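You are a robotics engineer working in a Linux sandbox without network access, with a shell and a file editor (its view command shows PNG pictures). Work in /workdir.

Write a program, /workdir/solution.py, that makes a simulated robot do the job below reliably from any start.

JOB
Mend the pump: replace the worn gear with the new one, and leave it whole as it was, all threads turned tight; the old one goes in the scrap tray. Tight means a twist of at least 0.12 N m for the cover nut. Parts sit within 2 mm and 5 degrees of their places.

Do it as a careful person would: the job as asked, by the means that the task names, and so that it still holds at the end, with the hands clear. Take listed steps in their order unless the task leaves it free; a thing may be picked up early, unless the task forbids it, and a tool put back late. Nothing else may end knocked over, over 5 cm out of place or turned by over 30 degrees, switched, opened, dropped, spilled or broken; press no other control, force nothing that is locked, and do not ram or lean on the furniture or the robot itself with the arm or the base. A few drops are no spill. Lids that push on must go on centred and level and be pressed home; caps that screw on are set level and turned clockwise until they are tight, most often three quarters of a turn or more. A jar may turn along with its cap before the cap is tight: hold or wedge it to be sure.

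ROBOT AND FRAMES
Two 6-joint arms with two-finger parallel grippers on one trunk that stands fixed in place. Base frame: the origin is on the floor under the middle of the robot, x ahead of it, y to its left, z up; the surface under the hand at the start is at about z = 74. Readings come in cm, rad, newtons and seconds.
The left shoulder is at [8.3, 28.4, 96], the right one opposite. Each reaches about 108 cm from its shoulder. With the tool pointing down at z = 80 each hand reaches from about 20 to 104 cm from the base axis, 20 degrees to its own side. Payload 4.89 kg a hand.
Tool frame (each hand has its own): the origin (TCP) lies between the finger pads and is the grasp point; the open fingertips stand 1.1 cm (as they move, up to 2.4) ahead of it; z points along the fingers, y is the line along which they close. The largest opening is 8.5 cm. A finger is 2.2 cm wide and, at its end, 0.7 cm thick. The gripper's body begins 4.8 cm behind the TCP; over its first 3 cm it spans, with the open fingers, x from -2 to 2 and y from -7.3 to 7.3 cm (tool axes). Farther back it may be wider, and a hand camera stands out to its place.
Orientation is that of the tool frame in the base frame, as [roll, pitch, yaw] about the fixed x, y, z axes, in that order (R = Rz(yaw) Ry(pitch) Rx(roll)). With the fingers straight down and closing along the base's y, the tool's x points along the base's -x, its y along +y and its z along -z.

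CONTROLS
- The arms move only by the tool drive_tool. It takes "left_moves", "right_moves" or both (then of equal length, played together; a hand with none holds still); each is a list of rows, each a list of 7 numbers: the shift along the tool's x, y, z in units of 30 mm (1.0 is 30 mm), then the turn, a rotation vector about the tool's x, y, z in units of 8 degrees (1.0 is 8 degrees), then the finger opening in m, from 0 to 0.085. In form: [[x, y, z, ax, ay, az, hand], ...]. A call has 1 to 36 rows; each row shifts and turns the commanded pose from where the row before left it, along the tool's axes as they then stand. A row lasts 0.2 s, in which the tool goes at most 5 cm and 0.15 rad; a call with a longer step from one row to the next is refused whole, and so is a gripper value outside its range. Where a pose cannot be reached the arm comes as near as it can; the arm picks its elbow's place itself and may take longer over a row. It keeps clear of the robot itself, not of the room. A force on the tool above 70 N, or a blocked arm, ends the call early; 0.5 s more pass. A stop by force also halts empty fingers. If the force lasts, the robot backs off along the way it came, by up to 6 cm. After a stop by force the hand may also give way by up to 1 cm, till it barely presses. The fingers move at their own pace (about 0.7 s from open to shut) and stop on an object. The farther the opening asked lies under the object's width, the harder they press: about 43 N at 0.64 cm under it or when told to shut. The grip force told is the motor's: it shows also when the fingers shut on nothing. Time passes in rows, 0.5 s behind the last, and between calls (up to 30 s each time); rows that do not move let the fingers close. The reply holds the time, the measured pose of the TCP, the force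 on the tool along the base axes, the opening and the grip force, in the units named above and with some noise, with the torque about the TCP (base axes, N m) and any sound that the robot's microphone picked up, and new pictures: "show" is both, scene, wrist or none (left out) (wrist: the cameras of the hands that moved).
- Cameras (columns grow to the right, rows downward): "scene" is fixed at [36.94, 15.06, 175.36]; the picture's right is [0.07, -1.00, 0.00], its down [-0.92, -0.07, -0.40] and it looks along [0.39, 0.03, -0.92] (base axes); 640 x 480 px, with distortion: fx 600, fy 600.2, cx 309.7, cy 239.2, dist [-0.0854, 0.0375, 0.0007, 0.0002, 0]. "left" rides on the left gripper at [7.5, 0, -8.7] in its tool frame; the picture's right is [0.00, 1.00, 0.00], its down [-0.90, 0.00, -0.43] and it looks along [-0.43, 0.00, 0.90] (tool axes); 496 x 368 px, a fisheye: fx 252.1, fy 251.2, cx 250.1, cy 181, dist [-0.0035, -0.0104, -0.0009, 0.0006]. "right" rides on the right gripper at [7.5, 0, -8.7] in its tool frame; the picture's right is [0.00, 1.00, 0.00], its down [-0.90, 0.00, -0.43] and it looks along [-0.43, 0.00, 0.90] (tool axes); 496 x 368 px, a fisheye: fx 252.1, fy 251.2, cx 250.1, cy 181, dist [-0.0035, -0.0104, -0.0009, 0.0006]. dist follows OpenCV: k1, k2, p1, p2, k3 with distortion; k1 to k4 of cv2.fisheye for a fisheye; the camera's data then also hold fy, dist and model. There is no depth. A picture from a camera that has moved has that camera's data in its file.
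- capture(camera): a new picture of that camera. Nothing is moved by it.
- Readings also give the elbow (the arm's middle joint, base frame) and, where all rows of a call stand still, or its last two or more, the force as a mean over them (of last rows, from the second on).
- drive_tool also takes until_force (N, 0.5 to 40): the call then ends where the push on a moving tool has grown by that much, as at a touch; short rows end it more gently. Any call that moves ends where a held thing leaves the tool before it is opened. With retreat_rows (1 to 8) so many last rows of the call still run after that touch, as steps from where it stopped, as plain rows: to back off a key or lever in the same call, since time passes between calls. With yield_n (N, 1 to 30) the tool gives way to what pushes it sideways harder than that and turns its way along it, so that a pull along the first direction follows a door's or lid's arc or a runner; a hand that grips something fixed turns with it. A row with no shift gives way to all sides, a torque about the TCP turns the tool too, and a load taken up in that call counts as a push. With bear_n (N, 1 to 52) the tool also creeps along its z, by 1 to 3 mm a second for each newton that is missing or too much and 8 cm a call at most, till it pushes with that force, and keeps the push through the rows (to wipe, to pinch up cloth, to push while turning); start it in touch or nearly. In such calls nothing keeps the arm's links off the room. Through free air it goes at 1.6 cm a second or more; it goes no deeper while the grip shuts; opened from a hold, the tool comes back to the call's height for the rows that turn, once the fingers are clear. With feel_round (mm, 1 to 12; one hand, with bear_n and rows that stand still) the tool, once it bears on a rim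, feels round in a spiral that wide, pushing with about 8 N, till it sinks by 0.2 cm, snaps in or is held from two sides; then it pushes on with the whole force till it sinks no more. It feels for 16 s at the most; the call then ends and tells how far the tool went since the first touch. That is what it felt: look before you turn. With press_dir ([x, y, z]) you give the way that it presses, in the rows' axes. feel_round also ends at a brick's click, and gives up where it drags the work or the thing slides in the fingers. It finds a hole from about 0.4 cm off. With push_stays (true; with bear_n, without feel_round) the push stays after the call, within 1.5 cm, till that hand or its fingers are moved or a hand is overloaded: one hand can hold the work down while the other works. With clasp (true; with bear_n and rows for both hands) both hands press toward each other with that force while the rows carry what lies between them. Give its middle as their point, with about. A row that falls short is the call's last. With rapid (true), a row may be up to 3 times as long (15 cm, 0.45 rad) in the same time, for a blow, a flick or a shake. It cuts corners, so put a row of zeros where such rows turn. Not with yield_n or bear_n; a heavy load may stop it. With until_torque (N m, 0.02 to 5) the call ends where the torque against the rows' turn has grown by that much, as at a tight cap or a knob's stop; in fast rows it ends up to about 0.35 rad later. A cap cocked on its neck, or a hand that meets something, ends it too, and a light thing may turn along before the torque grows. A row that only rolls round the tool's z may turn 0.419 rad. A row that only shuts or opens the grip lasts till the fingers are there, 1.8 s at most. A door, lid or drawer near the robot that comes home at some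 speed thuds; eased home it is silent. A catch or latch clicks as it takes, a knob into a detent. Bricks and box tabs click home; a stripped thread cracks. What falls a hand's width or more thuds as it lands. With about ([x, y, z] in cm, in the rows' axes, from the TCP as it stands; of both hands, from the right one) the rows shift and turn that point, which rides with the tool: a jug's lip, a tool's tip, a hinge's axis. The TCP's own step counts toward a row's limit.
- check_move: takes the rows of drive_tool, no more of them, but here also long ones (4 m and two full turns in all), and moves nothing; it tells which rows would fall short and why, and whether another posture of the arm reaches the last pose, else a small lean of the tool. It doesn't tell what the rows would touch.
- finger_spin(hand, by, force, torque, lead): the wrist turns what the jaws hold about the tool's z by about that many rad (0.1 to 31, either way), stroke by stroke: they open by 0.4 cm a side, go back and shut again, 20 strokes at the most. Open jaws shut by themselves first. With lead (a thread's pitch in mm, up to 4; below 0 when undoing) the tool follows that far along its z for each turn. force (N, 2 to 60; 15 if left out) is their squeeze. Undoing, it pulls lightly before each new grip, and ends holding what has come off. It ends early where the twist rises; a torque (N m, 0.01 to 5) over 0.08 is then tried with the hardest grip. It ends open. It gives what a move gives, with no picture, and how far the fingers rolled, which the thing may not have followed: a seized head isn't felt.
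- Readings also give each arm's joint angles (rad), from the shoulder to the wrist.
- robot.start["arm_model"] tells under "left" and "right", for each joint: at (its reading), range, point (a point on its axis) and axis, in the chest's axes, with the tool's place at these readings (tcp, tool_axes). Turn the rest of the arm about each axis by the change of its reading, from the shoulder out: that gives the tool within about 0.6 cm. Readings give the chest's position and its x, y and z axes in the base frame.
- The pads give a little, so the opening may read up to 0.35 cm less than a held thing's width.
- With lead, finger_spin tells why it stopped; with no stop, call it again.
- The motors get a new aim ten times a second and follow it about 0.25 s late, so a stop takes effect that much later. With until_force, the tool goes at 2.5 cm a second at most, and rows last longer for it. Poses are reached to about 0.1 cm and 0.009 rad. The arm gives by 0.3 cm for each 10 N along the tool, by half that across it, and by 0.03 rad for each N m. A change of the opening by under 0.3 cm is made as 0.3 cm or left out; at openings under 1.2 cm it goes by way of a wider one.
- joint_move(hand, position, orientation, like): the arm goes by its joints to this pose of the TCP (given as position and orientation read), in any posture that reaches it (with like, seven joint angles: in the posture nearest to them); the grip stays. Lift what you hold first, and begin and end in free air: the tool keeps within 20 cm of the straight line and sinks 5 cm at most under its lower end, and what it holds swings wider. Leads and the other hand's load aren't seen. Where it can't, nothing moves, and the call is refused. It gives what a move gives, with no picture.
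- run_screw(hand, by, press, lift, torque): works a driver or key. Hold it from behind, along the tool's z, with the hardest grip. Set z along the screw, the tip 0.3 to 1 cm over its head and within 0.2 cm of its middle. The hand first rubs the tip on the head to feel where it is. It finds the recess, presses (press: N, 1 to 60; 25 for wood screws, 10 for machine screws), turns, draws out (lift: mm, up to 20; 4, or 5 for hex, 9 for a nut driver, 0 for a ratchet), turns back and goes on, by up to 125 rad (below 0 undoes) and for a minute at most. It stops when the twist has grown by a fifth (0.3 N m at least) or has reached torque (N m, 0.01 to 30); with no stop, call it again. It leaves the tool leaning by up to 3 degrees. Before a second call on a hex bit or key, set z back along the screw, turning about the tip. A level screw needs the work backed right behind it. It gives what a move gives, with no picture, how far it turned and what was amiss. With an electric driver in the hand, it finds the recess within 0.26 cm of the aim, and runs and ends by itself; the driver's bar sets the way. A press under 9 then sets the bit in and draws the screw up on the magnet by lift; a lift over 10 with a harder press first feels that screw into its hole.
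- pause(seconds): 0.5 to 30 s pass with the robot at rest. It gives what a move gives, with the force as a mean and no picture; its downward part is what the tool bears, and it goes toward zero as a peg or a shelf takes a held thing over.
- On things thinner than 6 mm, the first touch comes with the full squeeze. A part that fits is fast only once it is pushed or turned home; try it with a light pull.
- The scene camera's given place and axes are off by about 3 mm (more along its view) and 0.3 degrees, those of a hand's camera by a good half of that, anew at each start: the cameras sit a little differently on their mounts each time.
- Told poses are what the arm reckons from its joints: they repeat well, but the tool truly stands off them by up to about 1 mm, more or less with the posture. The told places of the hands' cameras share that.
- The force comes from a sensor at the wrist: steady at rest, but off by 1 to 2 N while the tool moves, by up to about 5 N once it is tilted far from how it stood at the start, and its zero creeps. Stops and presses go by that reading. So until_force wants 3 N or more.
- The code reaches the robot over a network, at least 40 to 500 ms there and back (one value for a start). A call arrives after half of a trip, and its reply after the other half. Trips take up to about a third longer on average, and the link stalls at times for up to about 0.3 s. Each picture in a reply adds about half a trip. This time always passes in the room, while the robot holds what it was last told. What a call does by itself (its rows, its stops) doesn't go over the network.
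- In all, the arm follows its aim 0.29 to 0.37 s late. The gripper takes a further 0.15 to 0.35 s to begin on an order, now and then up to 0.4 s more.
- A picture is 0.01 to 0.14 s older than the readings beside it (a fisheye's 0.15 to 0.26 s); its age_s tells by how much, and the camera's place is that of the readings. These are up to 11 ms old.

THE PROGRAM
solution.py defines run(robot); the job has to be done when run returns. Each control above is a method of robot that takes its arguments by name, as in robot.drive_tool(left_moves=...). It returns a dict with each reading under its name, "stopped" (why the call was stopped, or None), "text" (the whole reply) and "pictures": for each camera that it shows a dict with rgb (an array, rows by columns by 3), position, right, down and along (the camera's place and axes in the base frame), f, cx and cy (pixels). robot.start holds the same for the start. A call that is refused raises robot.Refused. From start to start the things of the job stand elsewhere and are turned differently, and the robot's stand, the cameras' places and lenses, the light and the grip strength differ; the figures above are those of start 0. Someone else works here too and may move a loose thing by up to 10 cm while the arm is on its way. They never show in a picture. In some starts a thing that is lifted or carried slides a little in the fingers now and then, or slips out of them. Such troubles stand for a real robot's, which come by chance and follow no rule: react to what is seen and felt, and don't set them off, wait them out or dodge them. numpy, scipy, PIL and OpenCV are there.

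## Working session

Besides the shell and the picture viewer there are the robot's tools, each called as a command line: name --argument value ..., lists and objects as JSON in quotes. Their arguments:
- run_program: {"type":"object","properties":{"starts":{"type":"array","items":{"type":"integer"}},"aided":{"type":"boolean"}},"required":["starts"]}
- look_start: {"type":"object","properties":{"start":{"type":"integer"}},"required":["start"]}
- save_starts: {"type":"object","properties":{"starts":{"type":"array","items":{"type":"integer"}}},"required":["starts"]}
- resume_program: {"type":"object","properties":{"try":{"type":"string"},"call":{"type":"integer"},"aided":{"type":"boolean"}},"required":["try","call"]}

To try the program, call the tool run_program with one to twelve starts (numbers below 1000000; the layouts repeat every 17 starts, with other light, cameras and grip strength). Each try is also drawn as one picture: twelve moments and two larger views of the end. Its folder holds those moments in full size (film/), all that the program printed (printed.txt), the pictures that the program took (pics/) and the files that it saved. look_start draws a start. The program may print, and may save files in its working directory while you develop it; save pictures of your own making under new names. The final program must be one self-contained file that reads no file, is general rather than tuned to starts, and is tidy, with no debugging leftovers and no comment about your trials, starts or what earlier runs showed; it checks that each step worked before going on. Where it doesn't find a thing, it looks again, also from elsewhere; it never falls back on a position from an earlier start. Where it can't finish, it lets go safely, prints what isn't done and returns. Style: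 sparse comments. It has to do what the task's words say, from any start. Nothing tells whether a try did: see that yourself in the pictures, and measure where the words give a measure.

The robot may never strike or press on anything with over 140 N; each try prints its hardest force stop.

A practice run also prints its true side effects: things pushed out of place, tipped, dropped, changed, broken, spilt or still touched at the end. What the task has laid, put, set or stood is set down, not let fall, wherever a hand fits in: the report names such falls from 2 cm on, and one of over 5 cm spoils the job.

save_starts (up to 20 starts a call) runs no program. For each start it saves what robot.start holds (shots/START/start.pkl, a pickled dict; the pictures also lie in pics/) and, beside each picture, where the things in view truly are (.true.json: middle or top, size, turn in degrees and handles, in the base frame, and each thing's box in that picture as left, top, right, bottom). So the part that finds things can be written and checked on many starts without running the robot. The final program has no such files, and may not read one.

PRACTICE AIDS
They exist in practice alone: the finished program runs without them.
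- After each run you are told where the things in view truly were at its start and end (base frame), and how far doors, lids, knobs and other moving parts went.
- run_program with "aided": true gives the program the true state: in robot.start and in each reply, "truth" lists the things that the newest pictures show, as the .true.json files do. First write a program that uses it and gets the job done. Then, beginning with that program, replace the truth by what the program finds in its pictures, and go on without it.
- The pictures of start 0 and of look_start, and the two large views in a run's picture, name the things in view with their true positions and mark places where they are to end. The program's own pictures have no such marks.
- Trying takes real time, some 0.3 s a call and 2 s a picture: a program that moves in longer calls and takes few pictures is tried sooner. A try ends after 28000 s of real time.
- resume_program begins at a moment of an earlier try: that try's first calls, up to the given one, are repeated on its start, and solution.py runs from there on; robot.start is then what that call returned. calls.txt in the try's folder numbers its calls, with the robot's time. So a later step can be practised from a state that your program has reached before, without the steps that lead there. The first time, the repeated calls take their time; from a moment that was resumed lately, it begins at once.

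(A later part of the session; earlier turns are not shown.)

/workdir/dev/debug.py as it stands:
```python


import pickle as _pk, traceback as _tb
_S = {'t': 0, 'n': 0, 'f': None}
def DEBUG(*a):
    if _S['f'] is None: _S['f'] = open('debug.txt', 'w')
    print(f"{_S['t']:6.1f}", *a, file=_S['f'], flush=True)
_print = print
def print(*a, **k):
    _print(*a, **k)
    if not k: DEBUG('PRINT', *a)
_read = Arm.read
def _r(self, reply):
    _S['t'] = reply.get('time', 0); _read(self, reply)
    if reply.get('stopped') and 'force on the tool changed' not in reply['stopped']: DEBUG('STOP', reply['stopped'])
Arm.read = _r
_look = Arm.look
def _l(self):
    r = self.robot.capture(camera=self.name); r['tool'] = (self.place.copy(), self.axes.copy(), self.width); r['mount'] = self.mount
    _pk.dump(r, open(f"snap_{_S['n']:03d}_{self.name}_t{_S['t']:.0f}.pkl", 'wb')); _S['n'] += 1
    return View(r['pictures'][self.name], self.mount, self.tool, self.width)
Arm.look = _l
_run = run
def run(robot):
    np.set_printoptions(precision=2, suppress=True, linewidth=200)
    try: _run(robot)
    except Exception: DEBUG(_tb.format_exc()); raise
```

```bash
cd /workdir && cat mk.sh && wc -l src/*.py dev/debug.py && cat src/00_head.py src/10_vision.py
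```

```text
#!/bin/sh
cd /workdir
if [ "$1" = final ]; then cat src/*.py | grep -v '^ *DEBUG(' > solution.py; else cat src/*.py dev/debug.py $1 > solution.py; fi
python3 -m pyflakes solution.py 2>/dev/null; python3 -c "import solution"
   49 src/00_head.py
  338 src/10_vision.py
   90 src/12_shapes.py
  167 src/20_arm.py
  546 src/30_job.py
   27 dev/debug.py
 1217 total
"""Replace the worn gear of the oil pump. Lengths are in cm, angles in rad."""
import math
from collections import namedtuple

import cv2
import numpy as np
from scipy import fft, ndimage
from scipy.spatial.transform import Rotation

DEG = math.pi / 180
UP = np.array([0.0, 0.0, 1.0])


class Trouble(Exception):
    """A step that could not be done."""


def turn(vector):
    return Rotation.from_rotvec(vector).as_matrix()


def turn_between(a, b):
    return Rotation.from_matrix(a.T @ b).as_rotvec()


def heading(angle):
    return np.array([math.cos(angle), math.sin(angle), 0.0])


def wrap(angle, period=2 * math.pi):
    return (angle + period / 2) % period - period / 2


def pointing_down(yaw):
    """Tool axes with the fingers down and the camera looking toward yaw."""
    return turn(UP * yaw) @ np.diag([-1.0, 1.0, -1.0])


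def lean_and_yaw(axes):
    across = np.cross(-UP, axes[:, 2])
    size = np.linalg.norm(across)
    lean = across / max(size, 1e-9) * math.atan2(size, -axes[2, 2])
    level = turn(-lean) @ axes
    return lean, math.atan2(-level[1, 0], -level[0, 0])


def fingertip(opening):
    """How far the fingertips stand ahead of the TCP."""
    return float(np.interp(opening, [0, 2, 4, 6, 8.5], [2.4, 2.37, 2.2, 1.85, 1.1]))


class Pose:
    def __init__(self, place, axes=np.eye(3), score=0.0):
        self.place, self.axes, self.score = np.array(place, float), axes, score

    def at(self, points):
        return self.place + np.asarray(points, float) @ self.axes.T

    def within(self, points):
        return (points - self.place) @ self.axes

    def __matmul__(self, other):
        return Pose(self.at(other.place), self.axes @ other.axes)

    def inverse(self):
        return Pose(-self.place @ self.axes, self.axes.T)

    def nudged(self, change):
        return Pose(self.place + change[:3], turn(change[3:]) @ self.axes)

    @property
    def yaw(self):
        return math.atan2(self.axes[1, 0], self.axes[0, 0])

    @property
    def tilt(self):
        return math.acos(np.clip(self.axes[2, 2], -1, 1))


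def best_first(pose):
    return -pose.score


class View:
    """A picture and its camera; mount is the camera's error in its own axes."""

    def __init__(self, picture, mount=np.zeros(6), tool=None, width=None):
        self.tool, self.width = tool, width
        self.image = np.log(np.asarray(picture["rgb"], np.float32) + 25)
        u, _, v = np.linalg.svd(np.array([picture["right"], picture["down"], picture["along"]], float).T)
        self.told = Pose(picture["position"], u @ v)
        self.focal = np.array([picture["f"], picture.get("fy", picture["f"])])
        self.centre = np.array([picture["cx"], picture["cy"]])
        self.dist = list(picture.get("dist", [])) + [0.0] * 5
        self.fisheye = picture.get("model") == "fisheye"
        self.set_mount(mount)

    def set_mount(self, mount):
        self.camera = Pose(self.told.at(mount[:3]), self.told.axes @ turn(mount[3:]))

    def pixel(self, points):
        q, k = self.camera.within(points), self.dist
        if self.fisheye:
            r = np.maximum(np.hypot(q[..., 0], q[..., 1]), 1e-9)
            angle = np.arctan2(r, q[..., 2])
            s = np.minimum(angle, 1.4) ** 2
            flat = q[..., :2] * (angle * (1 + s * (k[0] + s * (k[1] + s * (k[2] + s * k[3])))) / r)[..., None]
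        else:
            x, y = np.moveaxis(q[..., :2] / np.maximum(q[..., 2:], 1e-3), -1, 0)
            s = x * x + y * y
            g = 1 + s * (k[0] + s * (k[1] + s * k[4]))
            flat = np.stack([x * g + 2 * k[2] * x * y + k[3] * (s + 2 * x * x),
                             y * g + 2 * k[3] * x * y + k[2] * (s + 2 * y * y)], -1)
        return flat * self.focal + self.centre

    def shows(self, points, margin=4):
        """Which points lie in the picture and are not behind the camera's own gripper."""
        pixels = self.pixel(points)
        shown = ((pixels > margin) & (pixels < np.array(self.image.shape[1::-1]) - 1 - margin)).all(-1)
        shown &= np.linalg.norm((pixels - self.centre) / self.focal, axis=-1) < 1.0
        if self.tool:
            eye = self.tool.within(self.camera.place)
            rays = self.tool.within(points) - eye
            for face in (1.3, 0.0, -1.3):
                share = (face - eye[0]) / np.minimum(rays[..., 0], -1e-6)
                gap = np.abs(eye[1] + share * rays[..., 1]) - self.width / 2
                back = fingertip(self.width) + 0.2 - eye[2] - share * rays[..., 2]
                shown &= (share > 1) | (back < 0) | (gap > 1.1 + 0.6 * back) | ((gap < -0.1) & (back < 5))
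        return shown

    def colours(self, pixels):
        return cv2.remap(self.image, pixels.astype(np.float32), None, cv2.INTER_CUBIC, borderMode=cv2.BORDER_REPLICATE)

    def plan(self, points):
        """The colours at a grid of points, and where they are in sight."""
        return self.colours(self.pixel(points)), self.shows(points)

    def tint(self, points):
        """The colour at these points, measured against that of the grey fingers."""
        fingers = self.tool.at([(1.1, side * (self.width / 2 + 0.35), fingertip(self.width) - back)
                                for side in (-1, 1) for back in np.arange(0.4, 3, 0.2)])
        seen, grey = (np.median(self.colours(self.pixel(p)[None])[0], axis=0) for p in (points, fingers))
        return seen - grey


def level_grid(centre, count, cell):
    steps = (np.arange(count) - count // 2) * cell
    return centre + np.stack(np.meshgrid(steps, steps, [0.0], indexing="ij"), -1)[:, :, 0]


def circle(radius, x=0.0, y=0.0, corners=48):
    angles = np.arange(corners) * 2 * math.pi / corners
    return np.stack([x + radius * np.cos(angles), y + radius * np.sin(angles)], -1)


def hull(*outlines):
    points = np.concatenate(outlines)
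    return points[cv2.convexHull(points.astype(np.float32), returnPoints=False)[:, 0]]


def rectangle(half_x, half_y):
    return np.array([[1, 1], [-1, 1], [-1, -1], [1, -1]]) * [half_x, half_y]


def along_outline(outline, spacing):
    """Evenly spread points of a closed outline, and its direction at each."""
    sides = np.roll(outline, -1, 0) - outline
    lengths = np.linalg.norm(sides, axis=1)
    ends = np.cumsum(lengths)
    count = max(8, round(ends[-1] / spacing))
    way = (np.arange(count) + 0.5) * ends[-1] / count
    side = np.searchsorted(ends, way)
    directions = sides[side] / lengths[side, None]
    return outline[side] + directions * (way - ends[side] + lengths[side])[:, None], directions


class Shape:
    """A solid of upright prisms (outline, bottom, top, marks); later ones replace earlier ones.

    The marks name the edges that show in pictures (top, bottom, sides) and whether it is a hole.
    """
    CELL = 0.04

    def __init__(self, prisms, spacing=0.2):
        self.prisms, self.spacing = prisms, spacing
        self.half = int(max(np.abs(prism[0]).max() for prism in prisms) / self.CELL) + 4
        self.top = np.full((2 * self.half + 1,) * 2, -99, np.float32)
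        self.bottom = -self.top
        rims = []
        for outline, bottom, top, marks in prisms:
            corners = [np.round((outline[:, ::-1] / self.CELL + self.half) * 16).astype(np.int32)]
            cv2.fillPoly(self.top, corners, bottom if "hole" in marks else top, shift=4)
            cv2.fillPoly(self.bottom, corners, bottom, shift=4)
            points, directions = along_outline(outline, spacing)
            for z in [top] * ("top" in marks) + [bottom] * ("bottom" in marks):
                rims.append(np.c_[points, np.full(len(points), z), directions, np.zeros(len(points))])
        self.top = cv2.erode(self.top, np.ones((3, 3), np.uint8)) - 0.05
        self.bottom = cv2.dilate(self.bottom, np.ones((3, 3), np.uint8)) + 0.05
        self.rims = np.concatenate(rims)
        self.corners = np.array([[*point, z] for prism in prisms for point in prism[0] for z in prism[1:3]])
        self.radius = np.linalg.norm(self.corners, axis=1).max()
        self.steps = np.cumsum(np.linspace(0.1, self.radius / 6, 20))

    def contains(self, points):
        i, j = (np.clip(np.rint(points[..., k] / self.CELL).astype(int) + self.half, 0, 2 * self.half) for k in (0, 1))
        return (points[..., 2] < self.top[i, j]) & (points[..., 2] > self.bottom[i, j])

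    def resting(self, place, axes):
        """The pose with these axes in which the shape stands on the level of place, above it."""
        return Pose(place - UP * (self.corners @ axes[2]).min(), axes)

    def edges(self, eye):
        """Points and directions of the edges that show from the eye, in the shape's own frame."""
        found = [self.rims]
        for outline, bottom, top, marks in self.prisms:
            if "sides" in marks:
                sides, rays = np.roll(outline, -1, 0) - outline, eye[:2] - outline
                facing = sides[:, 0] * rays[:, 1] - sides[:, 1] * rays[:, 0] > 0
                corners = outline[facing != np.roll(facing, 1)]
                heights = np.arange(bottom + self.spacing / 2, top, self.spacing)
                lines = np.zeros((len(corners), len(heights), 6))
                lines[..., :2], lines[..., 2], lines[..., 5] = corners[:, None], heights, 1
                found.append(lines.reshape(-1, 6))
        found = np.concatenate(found)
        rays = eye - found[:, :3]
        rays /= np.linalg.norm(rays, axis=1, keepdims=True)
        hidden = self.contains(found[:, None, :3] + rays[:, None] * self.steps[:, None]).any(1)
        end_on = np.abs((rays * found[:, 3:]).sum(1)) > 0.93
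        found = found[~hidden & ~end_on]
        return found[:, :3], found[:, 3:]


def gradients(image, sigma):
    """Gradient direction as a doubled angle, and its squared strength, summed over the colours."""
    smooth = cv2.GaussianBlur(image, (0, 0), sigma)
    slope = (cv2.Sobel(smooth, -1, 0, 1) + 1j * cv2.Sobel(smooth, -1, 1, 0)) / 8
    return (slope ** 2).mean(-1), (np.abs(slope) ** 2).mean(-1)


def scan(views, shape, guesses, reach, cell):
    """Slide each guessed pose up to reach along x and y. Returns the best pose of each, best first."""
    centre = np.mean([guess.place for guess in guesses], axis=0)
    span = int(reach / cell)
    count = fft.next_fast_len(2 * int(span + 1.25 * shape.radius / cell) + 1)
    spectra = []
    for view in views:
        image, shown = view.plan(level_grid(centre, count, cell))
        direction, strength = gradients(image, 0.7)
        field = direction / (strength + 3 * np.median(strength) + 0.012 ** 2) * shown
        spectra.append(fft.fft2(ndimage.gaussian_filter(field, 0.6).astype(np.complex64)))
    shifts = np.arange(-span, span + 1)
    results = []
    for guess in guesses:
        total = 0
        for view, spectrum in zip(views, spectra):
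            eye = view.camera.place
            points, directions = shape.edges(guess.within(eye))
            rays, directions = guess.at(points) - eye, directions @ guess.axes.T
            cast = eye + rays * ((centre[2] - eye[2]) / rays[:, 2:]) - centre
            along = directions - rays * (directions[:, 2:] / rays[:, 2:])
            along = along[:, 0] + 1j * along[:, 1]
            weights = -along ** 2 / np.maximum(np.abs(along) ** 2, 0.6)
            template = np.zeros((count, count), np.complex64)
            np.add.at(template, tuple((np.rint(cast[:, :2] / cell).astype(int).T + count // 2) % count), weights)
            total = total + spectrum * fft.fft2(template).conj() / np.float32(np.abs(weights).sum() + 1e-6)
        scores = fft.ifft2(total).real[np.ix_(shifts, shifts)] / len(views)
        i, j = np.unravel_index(scores.argmax(), scores.shape)
        results.append(Pose(guess.place + [shifts[i] * cell, shifts[j] * cell, 0], guess.axes, float(scores[i, j])))
    return sorted(results, key=best_first)


def match_edges(view, shape, pose, reach):
    """For each edge point: the picture's nearest strong edge across it, within reach pixels."""
    points, directions = shape.edges(pose.within(view.camera.place))
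    pixels = view.pixel(pose.at(points))
    along = view.pixel(pose.at(points + 0.01 * directions)) - pixels
    keep = view.shows(pose.at(points), reach + 2)
    points, pixels, along = points[keep], pixels[keep], along[keep]
    if not len(points):
        return points, pixels, pixels, np.zeros(0)
    along /= np.linalg.norm(along, axis=1, keepdims=True)
    normals = along[:, ::-1] * [1, -1]
    offsets = np.arange(-reach - 1, reach + 1.01, 0.25)
    strips = [view.colours((pixels + along * k)[:, None] + normals[:, None] * offsets[:, None]) for k in (-1, 0, 1)]
    slope = np.sqrt((ndimage.gaussian_filter1d(sum(strips) / 3, 2.0, axis=1, order=1) ** 2).mean(-1)) * 4
    before, here, after = slope[:, 3:-5], slope[:, 4:-4], slope[:, 5:-3]
    peaks = (here > before) & (here >= after)
    merit = peaks * here / (here + 0.06) * np.exp(-0.5 * (offsets[4:-4] / (0.7 * reach)) ** 2)
    best = np.arange(len(points)), merit.argmax(1)
    a, b, c = before[best], here[best], after[best]
    shift = offsets[4:-4][best[1]] + 0.125 * (c - a) / np.maximum(2 * b - a - c, 1e-6) * peaks[best]
    return points, pixels + normals * shift[:, None], normals, peaks[best] * b ** 2 / (b ** 2 + 0.03 ** 2)


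def fit(views, shape, pose, doubt, mount_doubt=None, reaches=(5, 4, 3, 2, 2, 2)):
    """Move a pose onto the pictures' edges, and score it.

    doubt holds how far each of the three shifts and turns may be off. With mount_doubt the error
    of the camera's mount is fitted as well, and left in the views. Returns the pose and that error.
    """
    spread = np.r_[doubt, np.zeros(6) if mount_doubt is None else mount_doubt]
    free = np.flatnonzero(spread)
    state = np.zeros(12)

    def misses(state):
        moved = pose.nudged(state[:6])
        if mount_doubt is not None:
            for view in views:
                view.set_mount(state[6:])
        return np.concatenate([((view.pixel(moved.at(points)) - pixels) * normals).sum(1)
                               for view, (points, pixels, normals, _) in zip(views, matches)])

    for reach in reaches:
        matches = [match_edges(view, shape, pose.nudged(state[:6]), reach) for view in views]
        trust = np.concatenate([match[3] for match in matches])
        if len(trust) < 12:
            return Pose(pose.place, pose.axes), state[6:]
        miss = misses(state)
        slopes = np.stack([(misses(state + 1e-4 * np.eye(12)[k]) - miss) / 1e-4 for k in free], 1)
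        change = np.zeros(len(free))
        for _ in range(4):
            weights = 0.2 * trust / (1 + ((miss + slopes @ change) / (0.35 * reach)) ** 2) ** 2
            change = -np.linalg.solve((slopes.T * weights) @ slopes + np.diag(spread[free] ** -2),
                                      slopes.T @ (weights * miss) + state[free] / spread[free] ** 2)
        state[free] += change
        misses(state)
    result = pose.nudged(state[:6])
    result.score = scan(views, shape, [result], 0, 0.08)[0].score
    return result, state[6:]


def sweep(views, shape, attitudes, centre, reach, cell):
    """Scan a wide area tile by tile. Returns the best pose of each tile, best first."""
    steps = np.arange(-math.ceil(reach / 20 - 0.5), math.ceil(reach / 20 + 0.5)) * 20.0
    best = [scan(views, shape, [Pose(centre + [x, y, 0], axes) for axes in attitudes], 10.5, cell)[0]
            for x in steps for y in steps]
    return sorted(best, key=best_first)


def clumps(views, centre, reach, radius):
    """Places where edges of all directions crowd within the radius and few lie around. Best first."""
    cell = radius / 13
    grid = level_grid(centre, int(2 * reach / cell), cell)
    distance = np.hypot(*np.mgrid[-29:30, -29:30]) / 13
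    disc, ring = distance < 1, (distance > 1.6) & (distance < 2.2)
    mean = lambda image, over: cv2.filter2D(image.astype(np.float32), -1, over / over.sum())
    total, witnesses = 0, 0.5
    for view in views:
        image, shown = view.plan(grid)
        direction, strength = gradients(image, 0.8)
        scale = shown / (strength + 3 * np.median(strength) + 0.02 ** 2)
        straight = np.hypot(mean(direction.real * scale, disc), mean(direction.imag * scale, disc))
        shown = mean(shown, disc) > 0.99
        total += shown * (mean(strength * scale, disc) - straight - 0.7 * mean(strength * scale, ring))
        witnesses += shown
    score = total / witnesses
    peaks = (score == ndimage.maximum_filter(score, 31)) & (score > 0.08)
    return sorted((Pose(place, score=s) for place, s in zip(grid[peaks], score[peaks])), key=best_first)


def bare_table(view, grid):
    """For each point of a grid on the table, how far the nearest thing or edge is."""
    image, shown = view.plan(grid)
    _, strength = gradients(image, 1.2)
    faint = strength > max(0.014 ** 2, 10 * np.median(strength[shown]))
    edges = ndimage.binary_propagation(faint & (strength > 0.03 ** 2), mask=faint)
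    room = ndimage.distance_transform_edt(np.pad(shown & ~edges, 1))[1:-1, 1:-1] * (grid[1, 0, 0] - grid[0, 0, 0])
    patches, _ = ndimage.label(room > 1.2)
    return room * (patches == np.argmax(np.bincount(patches.ravel(), (patches > 0).ravel())))


def redness(view, grid):
    image, shown = view.plan(grid)
    red, green, blue = np.moveaxis(cv2.GaussianBlur(image, (0, 0), 1), -1, 0)
    return shown & (red - np.maximum(green, 2 * green - blue) > 0.2), shown


def red_tray(view, centre):
    """The outline of a red thing of the scrap tray's size at the level of centre, or None."""
    grid = level_grid(centre, 400, 0.3)
    patches, count = ndimage.label(ndimage.binary_closing(redness(view, grid)[0], iterations=2))
    for label in range(1, count + 1):
        points = grid[patches == label][:, :2].astype(np.float32)
        box = cv2.minAreaRect(points)
        if 11 < min(box[1]) < 18 and 14 < max(box[1]) < 21 and len(points) * 0.3 ** 2 > 130:
            return cv2.boxPoints(box)
    return None
```

```bash
cd /workdir && cat src/12_shapes.py src/20_arm.py dev/debug.py
```

```text
# The pump's frame: origin in the middle of the housing's top, x toward the drive gear.
STUD, SHAFT, HOUSING, DRIVE_TOP = 6.4, 1.8, 6.2, 4.0
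PITCH, THREAD = 0.15, 0.9
COVER_OUTLINE = hull(circle(2.85, SHAFT), circle(2.85, -SHAFT), circle(1.3, STUD), circle(1.3, -STUD))
BOSS_OUTLINE = hull(circle(1.33, SHAFT), circle(1.33, -SHAFT))
NUT_OUTLINE = circle(0.99, corners=6)[:, ::-1]
TOOTH = [(1.32, -14), (1.6, -11.2), (1.85, -7.6), (2.15, -2.5), (2.15, 2.5), (1.85, 7.6), (1.6, 11.2), (1.32, 14)]
GEAR_OUTLINE = np.array([r * heading((36 * k + angle) * DEG)[:2] for k in range(10) for r, angle in TOOTH])
SHAFT_PRISMS = [(circle(0.7, SHAFT), -5, 3.9, ""), (circle(0.6, SHAFT), -5, DRIVE_TOP, "top"), (circle(0.73, -SHAFT), -5, 2, "top")]
BASE_PRISMS = [(rectangle(10.5, 6.2), -HOUSING, -5.2, "top"), (rectangle(1.4, 5.4), -HOUSING, -1, "")]

SHAFTS = Shape(SHAFT_PRISMS, 0.15)
CLOSED_PUMP = Shape(BASE_PRISMS + [(COVER_OUTLINE, -5, 1, "top"), (BOSS_OUTLINE, -5, 1.95, "top")] + SHAFT_PRISMS
                    + [(circle(0.51, x), -5, 2, "top") for x in (-STUD, STUD)], 0.3)
OPEN_PUMP = Shape(BASE_PRISMS + [(COVER_OUTLINE, -5, 0, "top")] + SHAFT_PRISMS[:2]
                  + [(circle(0.42, x), -5, 2, "top") for x in (-STUD, STUD)], 0.3)
GEAR_FACE = Shape([(GEAR_OUTLINE, -1.5, 1.48, "top"), (circle(0.7), -1.5, 5.5, "")])
GEAR = Shape([(GEAR_OUTLINE, -1.48, 1.48, "top bottom sides"), (circle(0.68), -2.6, 3.5, "sides"),
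              (circle(0.61), -2.7, 3.58, "top bottom")])
NUT = Shape([(NUT_OUTLINE, -0.5, 0.5, "top bottom sides"), (circle(0.51), -0.5, 0.5, "top bottom hole")], 0.1)
COVER = Shape([(COVER_OUTLINE, 0, 1, "top"), (BOSS_OUTLINE, 0, 1.95, "top")]
              + [(circle(0.75, x), 0, 1.95, "top hole") for x in (-SHAFT, SHAFT)]
              + [(circle(0.57, x), 0, 1, "top hole") for x in (-STUD, STUD)], 0.25)


def attitudes(yaws, tilts=(0,), spin=0):
    return [turn(UP * yaw * DEG) @ turn([0, tilt * DEG, 0]) @ turn(UP * spin * DEG) for tilt in tilts for yaw in yaws]


def hand_points(opening):
    """Points on the outside of the gripper, in the tool frame."""
    fingers = [(x * (1.1 if back < 3.8 else 1.9), y * min(opening / 2 + 0.8 + 0.45 * back, 7.3), fingertip(opening) - back)
               for back in np.arange(0, 12, 0.75) for x in (-1, 0, 1) for y in (-1, 1)]
    return np.array(fingers + [(x, y, z) for x in (9.7, 6.7, -5.6) for y in (-2, 0, 2) for z in (-8.6, -12.3)])


# A grip: the height on the part's axis that comes between the pads, how far the fingertips go
# past it, the part's width there, the opening before it, and the closing directions in degrees.
Grip = namedtuple("Grip", "height beyond width opening closings")
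# A sort of part: the ways it can rest, its size in a picture, the least score that counts as
# seeing it, and the bare table that it is given when laid down.
Sort = namedtuple("Sort", "shape attitudes radius sure room upright_grip lying_grip")
REST_TILTS = (0, 43, 90, 123)
NUTS = Sort(NUT, attitudes(range(0, 60, 6)) + attitudes(range(0, 180, 15), [90]), 1.0, 0.33, 4.5,
            Grip(0, 0.32, 1.7, 2.8, range(0, 360, 60)), Grip(0, 0.5, 1.85, 3.0, range(0, 360, 30)))
GEARS = Sort(GEAR, attitudes(range(0, 36, 6), [0, 180]) + attitudes(range(0, 360, 10), REST_TILTS[1:], 18), 2.1, 0.26, 6.0,
             Grip(2.55, 0.7, 1.4, 3.0, range(0, 360, 18)), Grip(0, 0.9, 4.2, 5.6, range(0, 360, 18)))
COVERS = Sort(COVER, attitudes(range(0, 180, 3)), 7.7, 0.4, 9.5,
              Grip(1.5, 0.35, 2.68, 4.2, (90, 270)), Grip(0.5, 0.3, 5.7, 7.0, (90, 270)))


def rusty(tint):
    return tint[0] - tint[2] > 0.18


def brassy(tint):
    return tint[0] - tint[2] > 0.2 or tint[0] > 0.7


class Part:
    def __init__(self, name, sort, seat, fitted=True, coloured=lambda tint: True):
        self.name, self.sort, self.seat, self.fitted, self.coloured = name, sort, Pose(seat), fitted, coloured
        self.pose = None

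    @property
    def upright(self):
        return self.pose.tilt < 20 * DEG

    @property
    def grip(self):
        return self.sort.upright_grip if self.upright else self.sort.lying_grip

    def guesses(self, views, place, level, cell):
        shape = self.sort.shape
        return scan(views, shape, [shape.resting(np.append(place[:2], level), axes) for axes in self.sort.attitudes], 2.5, cell)

    def recognise(self, views, place, levels):
        """This part's pose within a few cm of place, on one of the levels, or None."""
        shape, cell = self.sort.shape, 0.08 if self.sort.radius < 3 else 0.12
        guesses = sorted((guess for level in levels for guess in self.guesses(views, place, level, cell)), key=best_first)
        pose = min((fit(views, shape, guess, [1, 1, 0.15, 0, 0, 0.2], reaches=(3, 2, 2))[0] for guess in guesses[:4]), key=best_first)
        askew = fit(views, shape, pose, [1, 1, 0.5, 0.15, 0.15, 0.2], reaches=(4, 3, 2, 2))[0]
        if askew.score > pose.score + (0.06 if pose.tilt < 0.1 else 0):
            pose = askew
        ring = pose.place + np.c_[circle(0.68), np.full(48, 0.5)]
        seen = pose.score > self.sort.sure and any(self.coloured(view.tint(ring)) for view in views)
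        DEBUG('recognise', self.name, seen, round(pose.score, 2), pose.place.round(2), round(pose.tilt / DEG), round(pose.yaw / DEG, 1), [view.tint(ring).round(2) for view in views])
        return pose if seen else None


class Arm:
    ROLL_LIMIT = 166 * DEG

    def __init__(self, robot, name):
        self.robot, self.name = robot, name
        self.mount, self.pump = np.zeros(6), None
        self.read(robot.start)
        self.aim, self.aim_axes = self.place.copy(), self.axes.copy()
        self.opening = min(self.width, 8.5)
        model = robot.start["arm_model"][name]
        point = np.array(model["point"]) + robot.start["chest position"]
        side, last = np.array(model["axis"][1]), np.array(model["axis"][6])
        wrist = point[6] + last * ((point[5] - point[6]) @ last)
        links = np.diff([point[1], point[3], point[4], wrist], axis=0)
        upper, fore, self.wrist_length = np.linalg.norm(np.cross(links, side), axis=1)
        self.base, self.span = point[0], upper + fore
        self.offset = (wrist - self.base) @ side
        self.hand_length = np.linalg.norm(wrist - model["tcp"] - robot.start["chest position"])

    def read(self, reply):
        get = lambda key: reply[f"{self.name}_{key}"]
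        self.place = np.array(get("position"), float)
        self.axes = Rotation.from_euler("xyz", get("orientation")).as_matrix()
        self.force = np.array(reply.get(f"{self.name}_mean force", get("contact_force")), float)
        self.twist = get("wrist_torque")[2]
        self.width = get("width")

    @property
    def tool(self):
        return Pose(self.place, self.axes)

    def look(self):
        picture = self.robot.capture(camera=self.name)["pictures"][self.name]
        return View(picture, self.mount, self.tool, self.width)

    def look_down(self, place, yaw, height):
        """A picture with the open hand over place, or as near to that as it reaches."""
        place, axes = np.append(place[:2], height), pointing_down(yaw)
        inward = np.append((self.base - place)[:2], 0)
        inward /= np.linalg.norm(inward)
        while self.slack(place, axes) < 0.6:
            place = place + 0.5 * inward
        while self.posture(place, axes)[0] < 24:
            place = place - 0.5 * inward
        self.travel(place, axes, height, 8.5)
        return self.look()

    def posture(self, place, axes):
        """First wrist joint (outward from the shoulder, above it), and the last joint's roll."""
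        wrist = place - self.hand_length * axes[:, 2] - self.base
        far = max(math.hypot(wrist[0], wrist[1]), abs(self.offset))
        bearing = math.atan2(wrist[1], wrist[0]) - math.asin(self.offset / far)
        link = np.cross(axes[:, 2], heading(bearing + math.pi / 2))
        link /= np.linalg.norm(link)
        joint = wrist - self.wrist_length * link
        roll = math.atan2(link @ axes[:, 1], -link @ axes[:, 0])
        return joint @ heading(bearing), joint[2], roll

    def slack(self, place, axes=None):
        """How much of the arm's reach is left over at this pose."""
        out, up, _ = self.posture(place, pointing_down(0) if axes is None else axes)
        return self.span - math.hypot(out, up)

    def roll(self, place, axes):
        return self.posture(place, axes)[2]

    def reaches(self, place, axes, spare=0.4):
        out, up, roll = self.posture(place, axes)
        return out > 18 and math.hypot(out, up) < self.span - spare and abs(roll) < self.ROLL_LIMIT

    def ceiling(self, place, axes):
        out, up, _ = self.posture(place, axes)
        return place[2] - up + math.sqrt(max((self.span - 0.3) ** 2 - out ** 2, 0))

    def ahead(self, place):
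        """The yaw at which the last joint is in the middle of its range."""
        return self.roll(place, pointing_down(0))

    def follow(self, poses, free=True, **options):
        """Drive through (place, axes, opening), one row each. Returns why it stopped, or None."""
        for first in range(0, len(poses), 36):
            batch = poses[first:first + 36]
            track = [(self.aim, self.aim_axes)] + [pose[:2] for pose in batch]
            rows = [[*(a.T @ (q - p) / 3), *(turn_between(a, b) / (8 * DEG)), opening / 100]
                    for (p, a), (q, b, opening) in zip(track, batch)]
            reply = self.robot.drive_tool(**{f"{self.name}_moves": np.round(rows, 7).tolist()}, **options)
            self.read(reply)
            self.opening = batch[-1][2]
            self.aim, self.aim_axes = track[-1]
            miss, skew = self.place - self.aim, turn_between(self.aim_axes, self.axes)
            if reply["stopped"] or (free and (np.linalg.norm(miss) > 0.3 or np.linalg.norm(skew) > 0.03)):
                self.aim, self.aim_axes = self.place.copy(), self.axes.copy()
            elif free:
                self.aim, self.aim_axes = self.aim + miss / 2, self.aim_axes @ turn(skew / 2)
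            if reply["stopped"]:
                return reply["stopped"]
        return None

    def line(self, place, axes=None, opening=None, step=4.0, start=None):
        p, a = (self.aim, self.aim_axes) if start is None else start[:2]
        spin = np.zeros(3) if axes is None else turn_between(a, axes)
        count = max(1, math.ceil(np.linalg.norm(place - p) / step), math.ceil(np.linalg.norm(spin) / 0.14))
        opening = self.opening if opening is None else opening
        return [(p + (place - p) * k / count, a @ turn(spin * k / count), opening) for k in range(1, count + 1)]

    def rolling(self, angle, opening=None, step=0.41, start=None):
        """Poses that turn the tool about its own axis; from above, positive is clockwise."""
        p, a = (self.aim, self.aim_axes) if start is None else start[:2]
        count = math.ceil(abs(angle) / step)
        opening = self.opening if opening is None else opening
        return [(p, a @ turn(UP * angle * k / count), opening) for k in range(1, count + 1)]

    def move(self, place, axes=None, opening=None, step=4.0, **options):
        return self.follow(self.line(place, axes, opening, step), **options)

    def grip(self, opening):
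        self.follow(self.line(self.aim, opening=opening), free=opening > self.opening)

    def settle(self, place, axes):
        """Come down on a pose in short steps, each of which trims the aim."""
        for above in (0.35, 0.0):
            self.move(place + UP * above, axes)

    def touch(self, depth, force=4.0, step=0.12):
        """Go straight down until something is met. True if it was."""
        place, axes = self.aim, self.aim_axes
        stopped = self.move(place - UP * depth, step=step, free=False, until_force=force)
        if stopped and "measured" not in stopped:
            self.aim, self.aim_axes = np.append(place[:2], self.place[2]), axes
        return bool(stopped)

    def travel(self, place, axes, height, opening=None):
        """Rise to the height as far as the reach allows, cross over, and come down."""
        opening = self.opening if opening is None else opening
        (lean0, yaw0), (lean1, yaw1) = lean_and_yaw(self.aim_axes), lean_and_yaw(axes)
        start = self.aim
        rough = self.roll(start, self.aim_axes) - self.roll(place, axes) + self.ahead(place) - self.ahead(start)
        swing = rough + wrap(yaw1 - yaw0 - rough)
        count = max(1, math.ceil(np.linalg.norm((place - start)[:2]) / 3.5), math.ceil(np.linalg.norm(lean1 - lean0) / 0.09))
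        gradual = np.clip(swing, -0.09 * count, 0.09 * count)
        # The rest of the swing is made at the end that is nearer to the robot.
        near = min(start, place, key=lambda p: p[0])
        early = swing - gradual if near is start else 0.0
        height, level = max(height, place[2]), max(height, start[2])
        poses = [(start, self.aim_axes, self.opening)]

        def go(share, yaw, z, opening):
            a = turn(lean0 + (lean1 - lean0) * share) @ pointing_down(yaw)
            p = start + (place - start) * share
            p[2] = max(min(z, self.ceiling(p, a)), min(start[2], place[2]))
            poses.extend(self.line(p, a, opening, start=poses[-1]))

        if level > start[2] + 0.1:
            go(0, yaw0, level, self.opening)
            poses.append(poses[-1])
        poses.extend(self.rolling(-early, poses[-1][2], start=poses[-1]))
        for k in range(1, count + 1):
            go(k / count, yaw0 + early + gradual * k / count, level + (height - level) * k / count, opening)
        poses.extend(self.rolling(early + gradual - swing, opening, start=poses[-1]))
        if poses[-1][0][2] > place[2] + 0.1:
            poses.append(poses[-1])
            poses.extend(self.line(place, axes, opening, start=poses[-1]))
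        stopped = self.follow(poses[1:])
        if stopped or np.linalg.norm(self.place - place) > 1.5:
            raise Trouble(f"the {self.name} hand did not get to its place ({stopped or 'out of reach'})")


import pickle as _pk, traceback as _tb
_S = {'t': 0, 'n': 0, 'f': None}
def DEBUG(*a):
    if _S['f'] is None: _S['f'] = open('debug.txt', 'w')
    print(f"{_S['t']:6.1f}", *a, file=_S['f'], flush=True)
_print = print
def print(*a, **k):
    _print(*a, **k)
    if not k: DEBUG('PRINT', *a)
_read = Arm.read
def _r(self, reply):
    _S['t'] = reply.get('time', 0); _read(self, reply)
    if reply.get('stopped') and 'force on the tool changed' not in reply['stopped']: DEBUG('STOP', reply['stopped'])
Arm.read = _r
_look = Arm.look
def _l(self):
    r = self.robot.capture(camera=self.name); r['tool'] = (self.place.copy(), self.axes.copy(), self.width); r['mount'] = self.mount
    _pk.dump(r, open(f"snap_{_S['n']:03d}_{self.name}_t{_S['t']:.0f}.pkl", 'wb')); _S['n'] += 1
    return View(r['pictures'][self.name], self.mount, self.tool, self.width)
Arm.look = _l
_run = run
def run(robot):
    np.set_printoptions(precision=2, suppress=True, linewidth=200)
    try: _run(robot)
    except Exception: DEBUG(_tb.format_exc()); raise
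```

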